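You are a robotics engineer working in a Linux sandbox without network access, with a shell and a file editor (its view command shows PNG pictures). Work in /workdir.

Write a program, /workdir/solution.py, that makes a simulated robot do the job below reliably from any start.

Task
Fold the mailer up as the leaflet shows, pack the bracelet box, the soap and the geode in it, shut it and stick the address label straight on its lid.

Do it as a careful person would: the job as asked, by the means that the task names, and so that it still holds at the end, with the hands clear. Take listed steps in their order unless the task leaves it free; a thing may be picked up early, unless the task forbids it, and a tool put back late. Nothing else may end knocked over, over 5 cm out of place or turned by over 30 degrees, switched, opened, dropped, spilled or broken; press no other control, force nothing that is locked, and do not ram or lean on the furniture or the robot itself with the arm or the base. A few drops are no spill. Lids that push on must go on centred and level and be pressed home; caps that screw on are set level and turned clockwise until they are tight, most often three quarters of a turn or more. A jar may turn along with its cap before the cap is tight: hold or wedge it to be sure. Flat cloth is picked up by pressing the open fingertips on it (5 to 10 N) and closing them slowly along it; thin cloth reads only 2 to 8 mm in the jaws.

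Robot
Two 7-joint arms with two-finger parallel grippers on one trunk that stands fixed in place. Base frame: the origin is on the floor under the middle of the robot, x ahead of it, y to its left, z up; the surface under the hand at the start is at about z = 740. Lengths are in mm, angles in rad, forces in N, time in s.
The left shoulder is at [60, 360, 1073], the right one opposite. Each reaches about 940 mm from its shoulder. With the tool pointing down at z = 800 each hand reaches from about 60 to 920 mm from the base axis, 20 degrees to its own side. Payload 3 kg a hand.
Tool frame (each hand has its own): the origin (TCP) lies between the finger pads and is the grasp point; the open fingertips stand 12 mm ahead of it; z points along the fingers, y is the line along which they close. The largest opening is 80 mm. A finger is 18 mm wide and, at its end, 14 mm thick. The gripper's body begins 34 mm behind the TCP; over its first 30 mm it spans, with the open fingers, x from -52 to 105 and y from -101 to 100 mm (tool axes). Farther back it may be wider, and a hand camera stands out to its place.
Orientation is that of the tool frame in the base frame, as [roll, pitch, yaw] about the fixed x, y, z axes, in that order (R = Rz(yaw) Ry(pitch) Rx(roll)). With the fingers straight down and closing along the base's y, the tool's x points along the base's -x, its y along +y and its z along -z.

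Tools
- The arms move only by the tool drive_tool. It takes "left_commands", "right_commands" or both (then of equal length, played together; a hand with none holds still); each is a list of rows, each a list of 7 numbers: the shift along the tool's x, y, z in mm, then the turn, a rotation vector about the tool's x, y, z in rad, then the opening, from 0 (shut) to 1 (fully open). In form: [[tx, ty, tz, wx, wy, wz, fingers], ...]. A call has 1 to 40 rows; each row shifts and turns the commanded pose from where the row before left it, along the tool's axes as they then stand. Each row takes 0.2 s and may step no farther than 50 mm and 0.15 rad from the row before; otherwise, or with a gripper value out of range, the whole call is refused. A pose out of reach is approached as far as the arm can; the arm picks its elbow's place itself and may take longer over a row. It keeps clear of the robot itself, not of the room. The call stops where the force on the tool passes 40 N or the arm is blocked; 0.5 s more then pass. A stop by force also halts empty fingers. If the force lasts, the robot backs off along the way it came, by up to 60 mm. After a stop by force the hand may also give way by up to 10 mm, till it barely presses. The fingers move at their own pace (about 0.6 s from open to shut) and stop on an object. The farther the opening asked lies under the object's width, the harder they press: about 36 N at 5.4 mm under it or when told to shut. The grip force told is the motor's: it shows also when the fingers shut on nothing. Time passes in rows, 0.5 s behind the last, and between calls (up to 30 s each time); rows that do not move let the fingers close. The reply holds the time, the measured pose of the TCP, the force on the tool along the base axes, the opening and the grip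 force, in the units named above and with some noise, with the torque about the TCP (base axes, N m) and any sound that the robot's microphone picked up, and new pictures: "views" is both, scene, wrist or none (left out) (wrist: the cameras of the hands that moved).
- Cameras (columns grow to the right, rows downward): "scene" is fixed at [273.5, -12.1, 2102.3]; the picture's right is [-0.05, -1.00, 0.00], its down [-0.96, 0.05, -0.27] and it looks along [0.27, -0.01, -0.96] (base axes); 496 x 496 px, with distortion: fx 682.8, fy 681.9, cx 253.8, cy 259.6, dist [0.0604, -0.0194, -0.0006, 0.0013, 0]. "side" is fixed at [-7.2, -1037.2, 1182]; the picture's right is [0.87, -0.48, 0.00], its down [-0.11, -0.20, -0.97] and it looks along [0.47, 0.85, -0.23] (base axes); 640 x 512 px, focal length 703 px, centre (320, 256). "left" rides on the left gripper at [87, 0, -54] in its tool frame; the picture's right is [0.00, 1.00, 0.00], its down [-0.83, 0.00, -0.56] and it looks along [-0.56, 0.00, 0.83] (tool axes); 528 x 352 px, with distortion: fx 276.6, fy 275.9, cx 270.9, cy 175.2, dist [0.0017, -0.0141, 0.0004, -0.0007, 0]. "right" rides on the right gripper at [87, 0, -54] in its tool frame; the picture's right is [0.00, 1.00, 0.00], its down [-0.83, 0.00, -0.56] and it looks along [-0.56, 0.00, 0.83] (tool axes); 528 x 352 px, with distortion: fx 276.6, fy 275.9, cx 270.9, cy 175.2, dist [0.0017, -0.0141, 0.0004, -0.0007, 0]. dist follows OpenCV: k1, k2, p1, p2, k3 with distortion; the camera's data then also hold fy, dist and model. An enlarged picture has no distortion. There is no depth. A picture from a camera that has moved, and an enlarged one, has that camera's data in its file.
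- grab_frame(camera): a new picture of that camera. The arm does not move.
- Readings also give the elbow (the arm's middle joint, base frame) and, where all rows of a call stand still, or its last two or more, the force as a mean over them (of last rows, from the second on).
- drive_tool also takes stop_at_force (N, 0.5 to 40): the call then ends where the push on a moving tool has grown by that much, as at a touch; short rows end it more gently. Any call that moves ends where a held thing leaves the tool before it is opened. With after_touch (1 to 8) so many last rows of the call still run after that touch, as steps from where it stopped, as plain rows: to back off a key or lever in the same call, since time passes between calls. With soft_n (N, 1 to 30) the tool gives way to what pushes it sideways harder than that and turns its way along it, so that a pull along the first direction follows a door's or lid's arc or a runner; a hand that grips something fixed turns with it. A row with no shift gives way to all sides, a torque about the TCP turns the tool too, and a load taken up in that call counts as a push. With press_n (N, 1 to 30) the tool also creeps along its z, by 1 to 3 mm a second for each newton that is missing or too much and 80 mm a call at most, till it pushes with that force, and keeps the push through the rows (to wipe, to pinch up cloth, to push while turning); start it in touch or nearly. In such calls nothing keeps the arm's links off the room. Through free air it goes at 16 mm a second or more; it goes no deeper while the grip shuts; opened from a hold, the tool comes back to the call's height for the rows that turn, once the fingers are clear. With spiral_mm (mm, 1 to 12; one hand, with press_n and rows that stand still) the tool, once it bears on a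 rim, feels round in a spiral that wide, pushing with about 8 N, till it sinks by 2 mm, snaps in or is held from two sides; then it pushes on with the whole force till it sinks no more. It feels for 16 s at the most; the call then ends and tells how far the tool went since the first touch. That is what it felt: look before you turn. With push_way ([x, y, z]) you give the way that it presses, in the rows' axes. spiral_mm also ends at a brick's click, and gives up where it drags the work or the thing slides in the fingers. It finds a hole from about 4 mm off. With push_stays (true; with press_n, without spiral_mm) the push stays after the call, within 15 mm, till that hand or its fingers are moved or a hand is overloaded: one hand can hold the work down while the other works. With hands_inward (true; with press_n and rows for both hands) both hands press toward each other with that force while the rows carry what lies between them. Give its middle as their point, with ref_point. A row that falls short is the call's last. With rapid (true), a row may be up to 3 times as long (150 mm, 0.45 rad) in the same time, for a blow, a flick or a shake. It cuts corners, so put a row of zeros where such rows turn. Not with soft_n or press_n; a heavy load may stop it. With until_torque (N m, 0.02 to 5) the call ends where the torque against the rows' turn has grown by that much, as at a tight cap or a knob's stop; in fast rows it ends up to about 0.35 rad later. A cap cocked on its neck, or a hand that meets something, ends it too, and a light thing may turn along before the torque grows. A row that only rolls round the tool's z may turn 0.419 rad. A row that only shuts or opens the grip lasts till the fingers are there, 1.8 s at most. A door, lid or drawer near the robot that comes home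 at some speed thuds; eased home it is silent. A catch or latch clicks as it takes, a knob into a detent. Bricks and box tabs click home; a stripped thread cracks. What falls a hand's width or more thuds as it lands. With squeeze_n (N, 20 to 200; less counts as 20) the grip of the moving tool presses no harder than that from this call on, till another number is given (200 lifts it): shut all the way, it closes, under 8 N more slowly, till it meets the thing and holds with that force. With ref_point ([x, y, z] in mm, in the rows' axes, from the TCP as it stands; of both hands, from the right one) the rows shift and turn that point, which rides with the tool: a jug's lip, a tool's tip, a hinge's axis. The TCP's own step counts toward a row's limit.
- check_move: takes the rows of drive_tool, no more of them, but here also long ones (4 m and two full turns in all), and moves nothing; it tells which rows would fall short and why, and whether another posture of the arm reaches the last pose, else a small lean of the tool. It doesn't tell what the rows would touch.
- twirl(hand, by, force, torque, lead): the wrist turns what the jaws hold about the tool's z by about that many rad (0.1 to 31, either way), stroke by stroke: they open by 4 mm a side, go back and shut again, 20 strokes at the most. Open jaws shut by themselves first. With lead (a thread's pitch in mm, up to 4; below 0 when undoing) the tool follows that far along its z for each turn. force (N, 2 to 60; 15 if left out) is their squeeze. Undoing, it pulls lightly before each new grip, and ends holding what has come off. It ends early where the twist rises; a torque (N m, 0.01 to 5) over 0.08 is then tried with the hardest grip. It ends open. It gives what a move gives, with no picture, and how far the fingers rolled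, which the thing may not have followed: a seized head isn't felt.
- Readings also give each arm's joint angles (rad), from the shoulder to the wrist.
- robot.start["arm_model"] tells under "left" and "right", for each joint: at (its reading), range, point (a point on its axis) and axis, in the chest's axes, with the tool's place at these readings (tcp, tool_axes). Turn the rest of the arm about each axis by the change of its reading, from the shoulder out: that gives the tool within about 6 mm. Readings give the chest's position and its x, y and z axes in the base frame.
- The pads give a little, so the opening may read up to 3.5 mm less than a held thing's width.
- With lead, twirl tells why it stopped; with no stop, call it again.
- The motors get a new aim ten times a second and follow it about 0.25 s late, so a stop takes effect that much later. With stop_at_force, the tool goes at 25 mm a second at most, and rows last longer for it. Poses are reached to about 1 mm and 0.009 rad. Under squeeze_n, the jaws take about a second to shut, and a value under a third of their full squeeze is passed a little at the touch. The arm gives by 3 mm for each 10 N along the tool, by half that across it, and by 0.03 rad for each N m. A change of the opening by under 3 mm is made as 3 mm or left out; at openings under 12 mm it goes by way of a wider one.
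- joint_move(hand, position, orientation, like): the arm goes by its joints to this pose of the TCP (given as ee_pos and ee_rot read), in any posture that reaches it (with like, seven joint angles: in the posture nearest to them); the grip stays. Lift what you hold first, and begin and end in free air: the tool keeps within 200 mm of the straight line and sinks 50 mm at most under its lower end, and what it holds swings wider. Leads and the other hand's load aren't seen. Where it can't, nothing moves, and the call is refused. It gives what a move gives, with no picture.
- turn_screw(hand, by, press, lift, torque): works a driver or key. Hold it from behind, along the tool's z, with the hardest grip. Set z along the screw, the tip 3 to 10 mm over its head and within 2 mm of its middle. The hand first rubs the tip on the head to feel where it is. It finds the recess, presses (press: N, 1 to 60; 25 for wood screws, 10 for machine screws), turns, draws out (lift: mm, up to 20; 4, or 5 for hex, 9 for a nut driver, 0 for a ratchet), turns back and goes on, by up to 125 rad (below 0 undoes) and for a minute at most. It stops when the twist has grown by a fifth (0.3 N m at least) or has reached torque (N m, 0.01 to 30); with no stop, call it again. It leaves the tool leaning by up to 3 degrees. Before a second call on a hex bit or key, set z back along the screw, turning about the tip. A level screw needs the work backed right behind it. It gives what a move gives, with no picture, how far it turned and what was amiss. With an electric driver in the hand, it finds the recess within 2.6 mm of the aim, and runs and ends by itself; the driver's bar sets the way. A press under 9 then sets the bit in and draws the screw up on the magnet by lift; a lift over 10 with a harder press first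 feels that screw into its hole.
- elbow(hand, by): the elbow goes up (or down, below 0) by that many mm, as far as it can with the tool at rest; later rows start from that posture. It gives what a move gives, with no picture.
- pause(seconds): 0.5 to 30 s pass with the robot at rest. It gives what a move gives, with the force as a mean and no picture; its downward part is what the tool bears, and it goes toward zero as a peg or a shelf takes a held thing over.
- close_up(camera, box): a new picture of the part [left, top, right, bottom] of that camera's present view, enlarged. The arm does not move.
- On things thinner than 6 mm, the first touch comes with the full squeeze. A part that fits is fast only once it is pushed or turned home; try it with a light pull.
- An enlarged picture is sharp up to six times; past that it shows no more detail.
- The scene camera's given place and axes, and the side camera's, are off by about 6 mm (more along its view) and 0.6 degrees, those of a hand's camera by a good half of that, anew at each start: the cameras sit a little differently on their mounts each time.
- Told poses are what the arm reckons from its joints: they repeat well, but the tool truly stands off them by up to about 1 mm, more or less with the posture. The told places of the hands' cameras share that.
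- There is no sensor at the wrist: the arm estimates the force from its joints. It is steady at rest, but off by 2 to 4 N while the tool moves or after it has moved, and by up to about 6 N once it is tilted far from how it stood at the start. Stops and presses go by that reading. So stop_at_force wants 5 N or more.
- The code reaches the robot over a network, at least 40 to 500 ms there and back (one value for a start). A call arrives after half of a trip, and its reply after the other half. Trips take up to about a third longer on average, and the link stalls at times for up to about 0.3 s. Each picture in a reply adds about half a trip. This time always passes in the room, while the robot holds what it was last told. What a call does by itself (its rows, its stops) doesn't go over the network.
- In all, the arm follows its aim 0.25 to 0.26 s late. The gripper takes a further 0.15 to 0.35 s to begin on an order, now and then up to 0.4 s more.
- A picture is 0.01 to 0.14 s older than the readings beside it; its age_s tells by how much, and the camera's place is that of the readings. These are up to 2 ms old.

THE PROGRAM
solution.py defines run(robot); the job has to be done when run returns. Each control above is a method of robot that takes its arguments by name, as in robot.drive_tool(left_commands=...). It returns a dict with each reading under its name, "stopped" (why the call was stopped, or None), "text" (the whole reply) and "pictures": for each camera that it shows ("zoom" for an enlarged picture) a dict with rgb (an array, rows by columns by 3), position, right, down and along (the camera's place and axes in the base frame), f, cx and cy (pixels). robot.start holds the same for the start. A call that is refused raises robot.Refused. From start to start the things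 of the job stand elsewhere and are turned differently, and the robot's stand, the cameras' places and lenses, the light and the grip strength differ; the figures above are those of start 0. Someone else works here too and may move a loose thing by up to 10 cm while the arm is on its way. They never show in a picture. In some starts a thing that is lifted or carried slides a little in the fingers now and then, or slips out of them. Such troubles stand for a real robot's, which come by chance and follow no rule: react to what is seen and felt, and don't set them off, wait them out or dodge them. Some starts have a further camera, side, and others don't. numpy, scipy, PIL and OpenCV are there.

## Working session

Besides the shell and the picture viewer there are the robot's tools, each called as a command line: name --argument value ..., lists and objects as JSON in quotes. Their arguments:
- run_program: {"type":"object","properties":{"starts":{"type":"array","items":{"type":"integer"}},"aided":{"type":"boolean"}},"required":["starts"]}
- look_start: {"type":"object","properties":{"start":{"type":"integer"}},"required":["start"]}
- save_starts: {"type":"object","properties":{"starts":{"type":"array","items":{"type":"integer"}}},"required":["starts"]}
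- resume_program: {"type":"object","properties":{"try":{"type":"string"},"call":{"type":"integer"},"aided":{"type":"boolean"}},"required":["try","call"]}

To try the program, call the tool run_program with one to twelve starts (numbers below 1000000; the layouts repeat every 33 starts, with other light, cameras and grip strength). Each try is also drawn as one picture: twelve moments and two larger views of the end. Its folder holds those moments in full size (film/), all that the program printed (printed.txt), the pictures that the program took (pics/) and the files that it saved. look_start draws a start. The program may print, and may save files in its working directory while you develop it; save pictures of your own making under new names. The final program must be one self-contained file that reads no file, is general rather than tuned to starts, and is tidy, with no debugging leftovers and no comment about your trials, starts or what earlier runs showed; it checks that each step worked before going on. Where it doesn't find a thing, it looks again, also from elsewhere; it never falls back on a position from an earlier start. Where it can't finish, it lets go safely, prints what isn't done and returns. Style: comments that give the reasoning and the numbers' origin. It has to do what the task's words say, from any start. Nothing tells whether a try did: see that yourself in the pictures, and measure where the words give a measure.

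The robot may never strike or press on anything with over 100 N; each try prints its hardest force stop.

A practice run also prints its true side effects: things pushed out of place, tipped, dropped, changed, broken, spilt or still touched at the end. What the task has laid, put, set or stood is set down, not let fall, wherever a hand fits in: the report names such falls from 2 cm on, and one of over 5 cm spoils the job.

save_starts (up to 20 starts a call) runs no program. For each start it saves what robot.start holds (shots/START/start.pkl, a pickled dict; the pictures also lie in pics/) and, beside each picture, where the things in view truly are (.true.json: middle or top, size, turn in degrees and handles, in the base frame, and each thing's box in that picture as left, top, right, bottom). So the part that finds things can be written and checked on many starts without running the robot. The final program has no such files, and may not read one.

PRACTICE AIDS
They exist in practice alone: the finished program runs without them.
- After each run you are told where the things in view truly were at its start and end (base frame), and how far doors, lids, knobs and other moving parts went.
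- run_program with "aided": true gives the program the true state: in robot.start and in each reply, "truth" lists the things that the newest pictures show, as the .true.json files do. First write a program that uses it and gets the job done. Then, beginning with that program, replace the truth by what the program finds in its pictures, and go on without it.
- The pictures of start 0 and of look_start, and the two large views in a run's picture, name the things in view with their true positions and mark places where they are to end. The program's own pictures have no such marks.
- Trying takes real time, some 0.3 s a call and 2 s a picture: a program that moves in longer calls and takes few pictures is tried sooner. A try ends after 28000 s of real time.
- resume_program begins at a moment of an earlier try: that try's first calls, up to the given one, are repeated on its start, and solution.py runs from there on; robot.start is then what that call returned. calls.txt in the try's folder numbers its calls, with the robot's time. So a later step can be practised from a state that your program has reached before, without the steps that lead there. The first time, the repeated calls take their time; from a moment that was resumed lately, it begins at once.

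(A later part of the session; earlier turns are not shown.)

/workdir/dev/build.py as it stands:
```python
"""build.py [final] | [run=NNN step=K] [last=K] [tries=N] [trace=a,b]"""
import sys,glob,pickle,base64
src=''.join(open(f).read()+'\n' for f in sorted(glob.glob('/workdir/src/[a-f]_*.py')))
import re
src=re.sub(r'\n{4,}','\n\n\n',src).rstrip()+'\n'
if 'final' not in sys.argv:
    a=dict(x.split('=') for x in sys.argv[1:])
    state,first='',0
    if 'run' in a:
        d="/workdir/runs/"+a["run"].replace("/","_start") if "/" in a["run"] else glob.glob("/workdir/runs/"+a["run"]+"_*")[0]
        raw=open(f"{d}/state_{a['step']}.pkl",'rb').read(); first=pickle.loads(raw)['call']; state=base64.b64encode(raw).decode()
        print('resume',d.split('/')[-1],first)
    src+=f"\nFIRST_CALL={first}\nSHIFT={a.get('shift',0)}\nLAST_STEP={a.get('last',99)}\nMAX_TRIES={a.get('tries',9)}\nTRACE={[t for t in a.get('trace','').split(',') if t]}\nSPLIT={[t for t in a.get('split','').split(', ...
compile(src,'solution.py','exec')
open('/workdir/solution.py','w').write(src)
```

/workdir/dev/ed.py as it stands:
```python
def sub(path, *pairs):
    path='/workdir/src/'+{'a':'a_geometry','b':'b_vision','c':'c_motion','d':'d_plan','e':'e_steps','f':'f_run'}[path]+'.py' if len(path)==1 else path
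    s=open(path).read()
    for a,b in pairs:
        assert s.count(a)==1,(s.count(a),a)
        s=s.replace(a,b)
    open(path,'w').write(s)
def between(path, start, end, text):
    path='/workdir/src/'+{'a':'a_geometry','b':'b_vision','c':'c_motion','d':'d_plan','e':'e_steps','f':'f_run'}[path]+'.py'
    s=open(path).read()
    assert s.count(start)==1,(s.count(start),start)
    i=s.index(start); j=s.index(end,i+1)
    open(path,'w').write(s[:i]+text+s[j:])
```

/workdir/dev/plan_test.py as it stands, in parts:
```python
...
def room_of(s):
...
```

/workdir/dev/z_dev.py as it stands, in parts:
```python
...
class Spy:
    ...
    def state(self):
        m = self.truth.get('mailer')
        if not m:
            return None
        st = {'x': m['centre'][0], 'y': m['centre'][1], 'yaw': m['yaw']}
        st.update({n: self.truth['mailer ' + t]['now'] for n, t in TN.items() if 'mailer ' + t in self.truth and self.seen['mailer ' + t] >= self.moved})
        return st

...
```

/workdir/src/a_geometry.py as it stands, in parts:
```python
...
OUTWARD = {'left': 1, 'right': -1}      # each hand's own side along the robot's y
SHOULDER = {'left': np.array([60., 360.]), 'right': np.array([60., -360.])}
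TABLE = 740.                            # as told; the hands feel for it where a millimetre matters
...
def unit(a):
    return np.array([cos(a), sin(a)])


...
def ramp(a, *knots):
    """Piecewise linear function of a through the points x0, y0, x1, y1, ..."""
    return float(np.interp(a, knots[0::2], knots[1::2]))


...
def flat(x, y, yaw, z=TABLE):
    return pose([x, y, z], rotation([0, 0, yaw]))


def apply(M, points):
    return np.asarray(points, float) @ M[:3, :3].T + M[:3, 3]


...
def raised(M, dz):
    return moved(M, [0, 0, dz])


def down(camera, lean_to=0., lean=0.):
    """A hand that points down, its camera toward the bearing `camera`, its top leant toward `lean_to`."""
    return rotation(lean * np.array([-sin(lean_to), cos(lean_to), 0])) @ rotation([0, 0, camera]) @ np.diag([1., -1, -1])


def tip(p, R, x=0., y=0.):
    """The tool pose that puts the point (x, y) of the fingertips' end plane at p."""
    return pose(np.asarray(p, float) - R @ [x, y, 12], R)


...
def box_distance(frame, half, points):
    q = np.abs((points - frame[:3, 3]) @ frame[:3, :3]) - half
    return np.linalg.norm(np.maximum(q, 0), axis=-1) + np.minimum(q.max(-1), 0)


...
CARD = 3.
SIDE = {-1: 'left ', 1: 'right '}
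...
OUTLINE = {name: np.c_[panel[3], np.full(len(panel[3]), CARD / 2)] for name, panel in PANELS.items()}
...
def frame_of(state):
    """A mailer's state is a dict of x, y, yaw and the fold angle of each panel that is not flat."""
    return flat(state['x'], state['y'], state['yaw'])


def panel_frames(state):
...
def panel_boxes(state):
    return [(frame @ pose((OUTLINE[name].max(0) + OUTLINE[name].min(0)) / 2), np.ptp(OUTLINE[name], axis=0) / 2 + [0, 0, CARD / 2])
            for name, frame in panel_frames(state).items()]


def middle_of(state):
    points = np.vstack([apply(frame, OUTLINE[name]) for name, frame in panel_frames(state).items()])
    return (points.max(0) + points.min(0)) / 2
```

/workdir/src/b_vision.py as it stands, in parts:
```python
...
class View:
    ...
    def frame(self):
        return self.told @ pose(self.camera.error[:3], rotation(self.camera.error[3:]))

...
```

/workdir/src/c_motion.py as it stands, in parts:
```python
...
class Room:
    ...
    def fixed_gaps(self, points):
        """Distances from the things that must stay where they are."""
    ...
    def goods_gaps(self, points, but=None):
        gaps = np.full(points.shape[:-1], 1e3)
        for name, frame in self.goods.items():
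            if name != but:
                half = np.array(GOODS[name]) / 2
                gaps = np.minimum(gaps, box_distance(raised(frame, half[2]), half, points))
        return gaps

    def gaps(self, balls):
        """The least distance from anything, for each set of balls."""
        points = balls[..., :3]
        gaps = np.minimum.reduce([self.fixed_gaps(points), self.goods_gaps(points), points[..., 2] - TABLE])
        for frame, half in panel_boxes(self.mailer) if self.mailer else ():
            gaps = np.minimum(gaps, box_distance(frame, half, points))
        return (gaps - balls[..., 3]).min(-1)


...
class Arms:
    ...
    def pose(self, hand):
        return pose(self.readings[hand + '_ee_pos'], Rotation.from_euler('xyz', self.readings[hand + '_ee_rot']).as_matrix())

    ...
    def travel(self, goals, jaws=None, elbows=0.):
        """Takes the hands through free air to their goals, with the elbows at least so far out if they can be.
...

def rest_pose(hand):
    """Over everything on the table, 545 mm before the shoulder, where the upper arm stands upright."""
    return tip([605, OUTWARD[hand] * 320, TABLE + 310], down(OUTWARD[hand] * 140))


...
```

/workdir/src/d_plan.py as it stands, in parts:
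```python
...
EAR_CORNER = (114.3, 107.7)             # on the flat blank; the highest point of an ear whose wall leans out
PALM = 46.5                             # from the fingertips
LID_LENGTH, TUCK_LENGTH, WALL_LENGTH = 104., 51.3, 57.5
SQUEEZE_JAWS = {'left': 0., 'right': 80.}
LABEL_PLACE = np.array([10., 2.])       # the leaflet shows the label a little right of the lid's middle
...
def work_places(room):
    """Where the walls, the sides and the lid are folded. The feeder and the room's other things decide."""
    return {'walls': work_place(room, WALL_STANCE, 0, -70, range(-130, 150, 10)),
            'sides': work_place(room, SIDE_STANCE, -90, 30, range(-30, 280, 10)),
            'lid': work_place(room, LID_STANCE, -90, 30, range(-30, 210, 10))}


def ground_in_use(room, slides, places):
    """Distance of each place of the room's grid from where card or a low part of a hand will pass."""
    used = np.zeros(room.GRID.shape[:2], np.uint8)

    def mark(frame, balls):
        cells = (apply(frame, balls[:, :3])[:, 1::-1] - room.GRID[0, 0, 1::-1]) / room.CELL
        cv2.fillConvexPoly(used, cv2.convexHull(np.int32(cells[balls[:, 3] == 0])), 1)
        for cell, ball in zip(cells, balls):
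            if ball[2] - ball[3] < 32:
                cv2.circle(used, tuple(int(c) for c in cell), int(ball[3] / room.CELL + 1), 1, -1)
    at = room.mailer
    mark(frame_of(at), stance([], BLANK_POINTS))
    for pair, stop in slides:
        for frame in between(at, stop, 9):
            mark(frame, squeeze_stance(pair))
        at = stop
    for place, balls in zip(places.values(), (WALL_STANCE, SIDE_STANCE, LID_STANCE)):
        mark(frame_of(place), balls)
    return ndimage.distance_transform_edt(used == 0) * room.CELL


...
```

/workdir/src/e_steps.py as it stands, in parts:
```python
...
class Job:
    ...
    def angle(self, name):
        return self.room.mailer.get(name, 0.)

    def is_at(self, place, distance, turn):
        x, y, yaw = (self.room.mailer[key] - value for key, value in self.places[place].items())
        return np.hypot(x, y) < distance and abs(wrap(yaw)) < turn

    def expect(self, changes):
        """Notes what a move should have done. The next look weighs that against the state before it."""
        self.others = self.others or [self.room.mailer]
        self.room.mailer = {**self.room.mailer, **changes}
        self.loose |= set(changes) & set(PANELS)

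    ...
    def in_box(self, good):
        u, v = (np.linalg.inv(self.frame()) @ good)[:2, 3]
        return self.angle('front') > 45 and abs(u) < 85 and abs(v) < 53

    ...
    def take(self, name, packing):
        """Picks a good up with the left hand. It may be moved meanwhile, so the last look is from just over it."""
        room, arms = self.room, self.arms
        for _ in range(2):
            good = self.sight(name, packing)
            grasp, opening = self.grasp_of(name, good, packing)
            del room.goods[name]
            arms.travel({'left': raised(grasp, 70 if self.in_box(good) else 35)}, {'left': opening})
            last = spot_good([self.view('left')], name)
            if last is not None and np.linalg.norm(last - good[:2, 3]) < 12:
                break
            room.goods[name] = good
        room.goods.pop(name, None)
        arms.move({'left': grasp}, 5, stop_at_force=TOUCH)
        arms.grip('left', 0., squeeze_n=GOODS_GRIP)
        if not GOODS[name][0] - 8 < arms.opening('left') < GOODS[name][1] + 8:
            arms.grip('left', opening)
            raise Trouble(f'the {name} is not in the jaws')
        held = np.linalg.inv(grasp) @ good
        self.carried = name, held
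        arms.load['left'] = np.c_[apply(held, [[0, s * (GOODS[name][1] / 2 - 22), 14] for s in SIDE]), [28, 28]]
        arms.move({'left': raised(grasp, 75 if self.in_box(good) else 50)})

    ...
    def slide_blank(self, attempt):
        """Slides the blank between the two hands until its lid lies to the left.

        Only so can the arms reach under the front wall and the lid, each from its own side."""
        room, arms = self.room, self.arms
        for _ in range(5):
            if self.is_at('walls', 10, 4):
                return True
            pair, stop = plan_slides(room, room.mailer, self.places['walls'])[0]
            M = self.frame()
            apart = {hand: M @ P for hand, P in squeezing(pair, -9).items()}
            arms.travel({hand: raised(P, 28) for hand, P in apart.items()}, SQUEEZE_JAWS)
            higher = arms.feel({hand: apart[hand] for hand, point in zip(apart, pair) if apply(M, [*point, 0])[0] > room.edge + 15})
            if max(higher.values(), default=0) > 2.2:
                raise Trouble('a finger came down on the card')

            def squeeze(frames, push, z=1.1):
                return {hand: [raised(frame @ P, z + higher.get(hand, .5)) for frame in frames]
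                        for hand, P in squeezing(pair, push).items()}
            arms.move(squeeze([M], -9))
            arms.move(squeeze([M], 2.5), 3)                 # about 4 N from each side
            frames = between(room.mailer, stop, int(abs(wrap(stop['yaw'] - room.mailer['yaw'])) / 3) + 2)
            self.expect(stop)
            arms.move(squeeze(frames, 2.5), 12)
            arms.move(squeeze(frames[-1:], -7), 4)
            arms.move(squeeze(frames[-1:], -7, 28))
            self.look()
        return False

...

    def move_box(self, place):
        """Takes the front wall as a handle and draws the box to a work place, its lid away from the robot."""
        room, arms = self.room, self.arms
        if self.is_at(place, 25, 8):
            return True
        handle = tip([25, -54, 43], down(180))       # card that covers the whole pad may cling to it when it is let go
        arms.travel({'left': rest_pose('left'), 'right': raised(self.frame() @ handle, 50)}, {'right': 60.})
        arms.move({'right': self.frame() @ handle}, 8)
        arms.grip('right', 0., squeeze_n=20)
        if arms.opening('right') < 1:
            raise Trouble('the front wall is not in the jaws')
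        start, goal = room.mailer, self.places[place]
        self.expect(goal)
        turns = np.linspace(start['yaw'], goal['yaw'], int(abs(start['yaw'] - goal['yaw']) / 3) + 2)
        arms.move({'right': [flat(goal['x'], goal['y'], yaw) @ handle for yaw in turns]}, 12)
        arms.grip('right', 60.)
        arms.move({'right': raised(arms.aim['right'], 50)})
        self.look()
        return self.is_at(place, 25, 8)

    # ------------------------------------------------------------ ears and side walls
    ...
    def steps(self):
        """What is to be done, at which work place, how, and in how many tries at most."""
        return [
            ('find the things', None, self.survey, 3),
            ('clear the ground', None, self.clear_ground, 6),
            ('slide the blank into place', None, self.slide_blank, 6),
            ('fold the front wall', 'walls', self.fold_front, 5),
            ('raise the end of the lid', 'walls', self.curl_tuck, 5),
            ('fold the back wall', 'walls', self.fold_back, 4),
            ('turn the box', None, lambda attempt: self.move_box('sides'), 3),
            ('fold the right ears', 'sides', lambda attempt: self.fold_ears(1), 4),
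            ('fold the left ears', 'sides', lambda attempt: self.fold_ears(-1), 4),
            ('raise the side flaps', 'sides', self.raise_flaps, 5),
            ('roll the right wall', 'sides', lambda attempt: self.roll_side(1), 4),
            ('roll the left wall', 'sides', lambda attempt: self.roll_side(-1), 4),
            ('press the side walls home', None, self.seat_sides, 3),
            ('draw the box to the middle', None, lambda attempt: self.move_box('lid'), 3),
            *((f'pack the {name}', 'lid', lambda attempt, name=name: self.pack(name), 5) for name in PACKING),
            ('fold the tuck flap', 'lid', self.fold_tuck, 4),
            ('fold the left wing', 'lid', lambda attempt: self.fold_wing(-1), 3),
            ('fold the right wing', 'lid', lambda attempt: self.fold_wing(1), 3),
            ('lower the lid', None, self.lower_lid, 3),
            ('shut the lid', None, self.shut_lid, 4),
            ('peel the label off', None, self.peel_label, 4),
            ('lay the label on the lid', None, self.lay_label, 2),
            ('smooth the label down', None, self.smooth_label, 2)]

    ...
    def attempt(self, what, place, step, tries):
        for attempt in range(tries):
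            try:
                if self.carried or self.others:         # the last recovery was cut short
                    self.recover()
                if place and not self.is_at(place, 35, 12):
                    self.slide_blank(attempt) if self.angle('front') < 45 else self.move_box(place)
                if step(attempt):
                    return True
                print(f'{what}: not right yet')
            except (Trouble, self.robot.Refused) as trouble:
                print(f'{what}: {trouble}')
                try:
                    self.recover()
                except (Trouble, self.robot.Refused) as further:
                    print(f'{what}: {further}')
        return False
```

View /workdir/runs/112_start21/film.png

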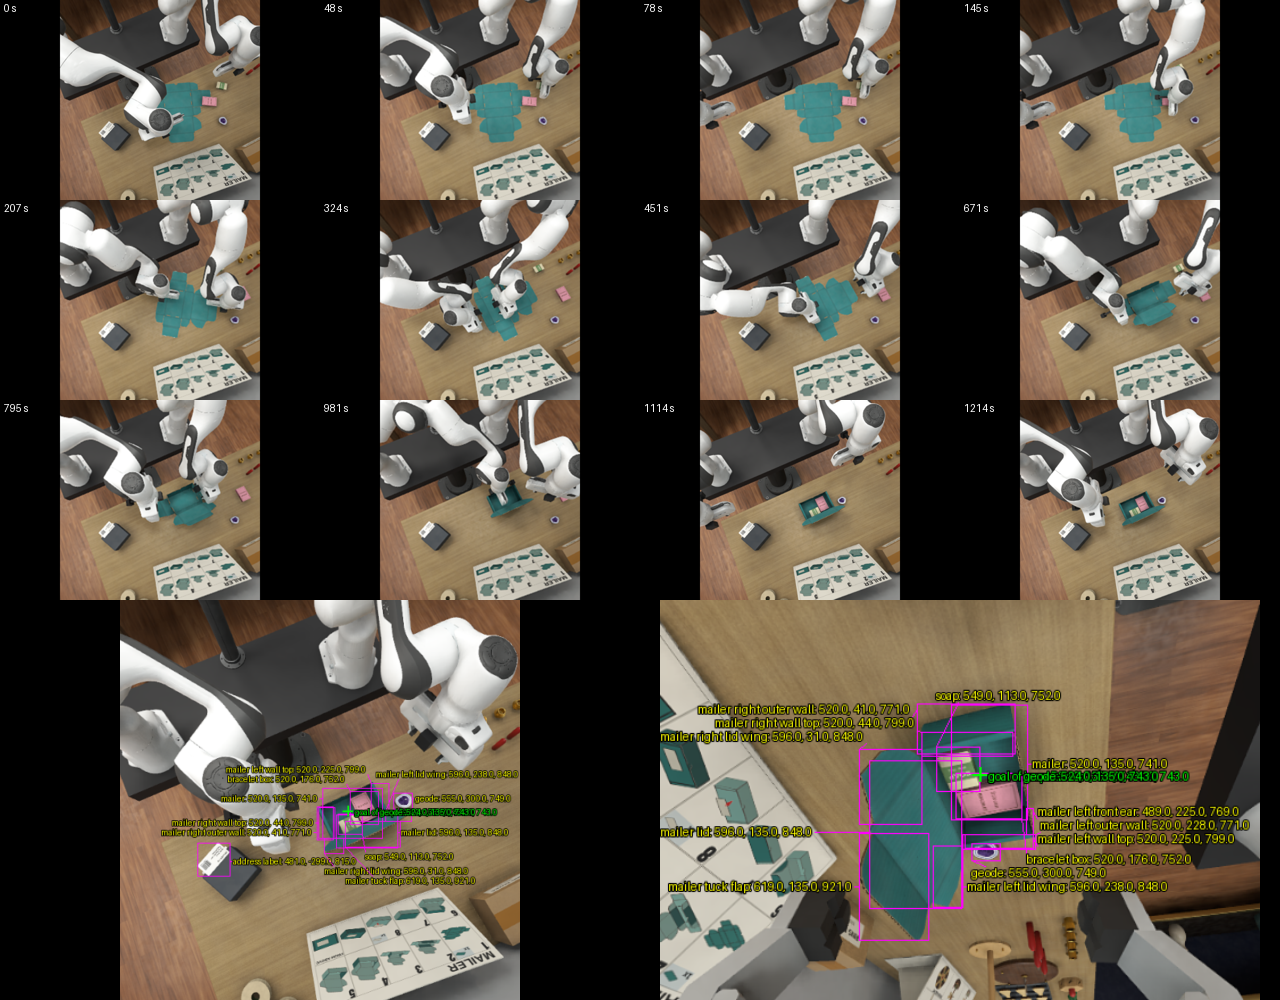

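```bash
cd /workdir && cat > /tmp/e2.py <<'EOF'
exec(open('/workdir/dev/ed.py').read())
sub('a', ("""def middle_of(state):
""", """def mailer_gaps(state, points):
    return np.minimum.reduce([box_distance(frame, half, points) for frame, half in panel_boxes(state)])


def middle_of(state):
"""))
sub('c', ("""        for frame, half in panel_boxes(self.mailer) if self.mailer else ():
            gaps = np.minimum(gaps, box_distance(frame, half, points))
""", """        if self.mailer:
            gaps = np.minimum(gaps, mailer_gaps(self.mailer, points))
"""),
("""def rest_pose(hand):
    \"\"\"Over everything on the table, 545 mm before the shoulder, where the upper arm stands upright.\"\"\"
    return tip([605, OUTWARD[hand] * 320, TABLE + 310], down(OUTWARD[hand] * 140))
""", """def rest_pose(hand, outward=-4.):
    \"\"\"Over everything on the table, 546 mm from the shoulder, where the upper arm stands upright.\"\"\"
    return tip([*(SHOULDER[hand] + 546 * unit(OUTWARD[hand] * outward)), TABLE + 310], down(OUTWARD[hand] * 140))
"""))
sub('d', ("""def ground_in_use(room, slides, places):
""", """def place_aside(room, point):
    \"\"\"The nearest place for the box that leaves HAND_ROOM around a point and keeps the box off all else.\"\"\"
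    def worth(state):
        outline = apply(frame_of(state), [[u, v, 0] for u in (-120, 0, 120) for v in (-75, 0, 90)])
        free = np.minimum(room.fixed_gaps(outline), room.goods_gaps(outline)).min()
        return min(mailer_gaps(state, point), HAND_ROOM + 25) + 3 * min(free, 20) - .1 * abs(state['y'] - room.mailer['y'])
    best = max(({**room.mailer, 'y': y, 'yaw': -90.} for y in np.arange(-140., 240, 10)), key=worth)
    return {key: best[key] for key in ('x', 'y', 'yaw')}


def ground_in_use(room, slides, places):
"""),
("""PALM = 46.5                             # from the fingertips
""", """PALM = 46.5                             # from the fingertips
HAND_ROOM = 110.                        # the hand's body and its camera reach 105 mm from the fingers' line
"""))
sub('e',
("""        x, y, yaw = (self.room.mailer[key] - value for key, value in self.places[place].items())
""", """        x, y, yaw = (self.room.mailer[key] - value for key, value in place.items())
"""),
("self.is_at('walls', 10, 4)", "self.is_at(self.places['walls'], 10, 4)"),
("""    def move_box(self, place):
        \"\"\"Takes the front wall as a handle and draws the box to a work place, its lid away from the robot.\"\"\"
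        room, arms = self.room, self.arms
        if self.is_at(place, 25, 8):
""", """    def move_box(self, goal):
        \"\"\"Takes the front wall as a handle and draws the box to a place, its lid away from the robot.\"\"\"
        arms, start = self.arms, self.room.mailer
        if self.is_at(goal, 25, 8):
"""),
("""        arms.travel({'left': rest_pose('left'), 'right': raised(self.frame() @ handle, 50)}, {'right': 60.})
""", """        aside = ramp(max(start['y'], goal['y']), 150, -4, 270, 20)      # the right arm has to pass the left one
        arms.travel({'left': rest_pose('left', aside), 'right': raised(self.frame() @ handle, 50)}, {'right': 60.})
"""),
("""        start, goal = room.mailer, self.places[place]
        self.expect(goal)
""", """        self.expect(goal)
"""),
("        return self.is_at(place, 25, 8)\n", "        return self.is_at(goal, 25, 8)\n"),
("self.move_box('sides')", "self.move_box(self.places['sides'])"),
("self.move_box('lid')", "self.move_box(self.places['lid'])"),
("""                if place and not self.is_at(place, 35, 12):
                    self.slide_blank(attempt) if self.angle('front') < 45 else self.move_box(place)
""", """                if place and not self.is_at(self.places[place], 35, 12):
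                    self.slide_blank(attempt) if self.angle('front') < 45 else self.move_box(self.places[place])
"""),
("(f'pack the {name}', 'lid', lambda", "(f'pack the {name}', None, lambda"),
("""            del room.goods[name]
            return True
        self.take(name, True)
""", """            del room.goods[name]
            return True
        palm = room.goods[name][:3, 3] + [0, 0, 9 + PALM]
        if mailer_gaps(room.mailer, palm) < HAND_ROOM and not self.in_box(room.goods[name]):
            self.move_box(place_aside(room, palm))      # the good has fallen beside the box, whose walls would stop the hand
        self.take(name, True)
"""))
EOF
python3 /tmp/e2.py && grep -n "panel_boxes\|is_at\|move_box" src/*.py
```

```text
src/a_geometry.py:192:def panel_boxes(state):
src/a_geometry.py:198:    return np.minimum.reduce([box_distance(frame, half, points) for frame, half in panel_boxes(state)])
src/e_steps.py:41:    def is_at(self, place, distance, turn):
src/e_steps.py:271:            self.move_box(place_aside(room, palm))      # the good has fallen beside the box, whose walls would stop the hand
src/e_steps.py:302:            if self.is_at(self.places['walls'], 10, 4):
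src/e_steps.py:428:    def move_box(self, goal):
src/e_steps.py:431:        if self.is_at(goal, 25, 8):
src/e_steps.py:446:        return self.is_at(goal, 25, 8)
src/e_steps.py:849:            ('turn the box', None, lambda attempt: self.move_box(self.places['sides']), 3),
src/e_steps.py:856:            ('draw the box to the middle', None, lambda attempt: self.move_box(self.places['lid']), 3),
src/e_steps.py:883:                if place and not self.is_at(self.places[place], 35, 12):
src/e_steps.py:884:                    self.slide_blank(attempt) if self.angle('front') < 45 else self.move_box(self.places[place])
```

```bash
cd /workdir && cat > /tmp/e3.py <<'EOF'
exec(open('/workdir/dev/ed.py').read())
between('a', "def panel_boxes(state):", "def middle_of(state):", '''def mailer_gaps(state, points):
    """Distances from the nearest panel, each taken as the box round its outline."""
    return np.minimum.reduce([
        box_distance(frame @ pose((OUTLINE[name].max(0) + OUTLINE[name].min(0)) / 2), np.ptp(OUTLINE[name], axis=0) / 2 + [0, 0, CARD / 2], points)
        for name, frame in panel_frames(state).items()])


''')
EOF
python3 /tmp/e3.py && grep -n "panel_boxes" dev/*.py | head; python3 dev/build.py && cat > /tmp/t1.py <<'EOF'
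__name__='x'
exec(open('/workdir/dev/plan_test.py').read())
print(rest_pose('left')[:3,3], rest_pose('right')[:3,3], rest_pose('left',20)[:3,3])
box={SIDE[s]+n:90. for s in SIDE for n in ('outer','top','inner','front ear','back ear')}
box.update(front=90.,back=90.,lid=-22.,tuck=19.)
rng=np.random.default_rng(0)
for s in range(30):
    room=room_of(s); PL=work_places(room); room.goods={}
    out=[]
    for u,v in ((-120,0),(-165,35),(-150,90),(-60,-85),(-130,-60),(120,0)):
        room.mailer={**box,**PL['lid']}
        p=apply(frame_of(room.mailer),[u,v,0]); room.goods={'soap':flat(*p[:2],rng.uniform(0,180))}
        palm=p+[0,0,55.5]
        pl=place_aside(room,palm)
        out.append(f"{pl['y']-PL['lid']['y']:5.0f}/{mailer_gaps({**box,**pl},palm):3.0f}")
    print(s,PL['lid']['y'],*out)
EOF
python3 /tmp/t1.py
```

```text
dev/final_v1.py:192:def panel_boxes(state):
dev/final_v1.py:624:        for frame, half in panel_boxes(self.mailer) if self.mailer else ():
dev/gaps3.py:14:        for n,(fr,half) in zip(panel_frames(st),panel_boxes(st)):
[ 604.7  321.9 1062. ] [ 604.7 -321.9 1062. ] [ 573.1  546.7 1062. ]
0 60.0  -140/140  -100/136  -120/143  -170/139  -100/136   140/140
1 90.0  -140/140  -100/136  -120/143  -170/139  -100/136   140/140
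2 50.0  -140/140  -100/136  -120/143  -170/139  -100/136   140/140
3 30.0  -140/140  -100/136  -120/143  -170/139  -100/136   140/140
4 40.0  -140/140  -100/136  -120/143  -170/139  -100/136   140/140
5 30.0  -140/140  -100/136  -120/143  -170/139  -100/136   140/140
6 110.0  -140/140  -100/136  -120/143  -170/139  -100/136   120/122
7 30.0  -140/140  -100/136  -120/143  -170/139  -100/136   140/140
8 70.0  -140/140  -100/136  -120/143  -170/139  -100/136   140/140
9 180.0  -140/140  -100/136  -120/143  -170/139  -100/136    50/ 67
10 30.0  -140/140  -100/136  -120/143  -170/139  -100/136   140/140
11 60.0  -140/140  -100/136  -120/143  -170/139  -100/136   140/140
12 30.0  -140/140  -100/136  -120/143  -170/139  -100/136   140/140
13 90.0  -140/140  -100/136  -120/143  -170/139  -100/136   140/140
14 50.0  -120/122  -100/136  -120/143  -120/ 91  -100/136   140/140
15 40.0  -140/140  -100/136  -120/143  -170/139  -100/136   140/140
16 110.0  -140/140  -100/136  -120/143  -170/139  -100/136   120/122
17 30.0  -140/140  -100/136  -120/143  -170/139  -100/136   140/140
18 80.0  -140/140  -100/136  -120/143  -170/139  -100/136   140/140
19 30.0  -140/140  -100/136  -120/143  -170/139  -100/136   140/140
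20 160.0  -140/140  -100/136  -120/143  -170/139  -100/136    70/ 80
21 120.0  -140/140  -100/136  -120/143  -170/139  -100/136   110/113
22 60.0  -140/140  -100/136  -120/143  -170/139  -100/136   140/140
23 30.0  -140/140  -100/136  -120/143  -170/139  -100/136   140/140
24 30.0  -140/140  -100/136  -120/143  -170/139  -100/136   140/140
25 50.0  -140/140  -100/136  -120/143  -170/139  -100/136   140/140
26 150.0  -140/140  -100/136  -120/143  -170/139  -100/136    80/ 88
27 60.0  -140/140  -100/136  -120/143  -170/139  -100/136   140/140
28 90.0  -140/140  -100/136  -120/143  -170/139  -100/136   140/140
29 30.0  -140/140  -100/136  -120/143  -170/139  -100/136   140/140
```

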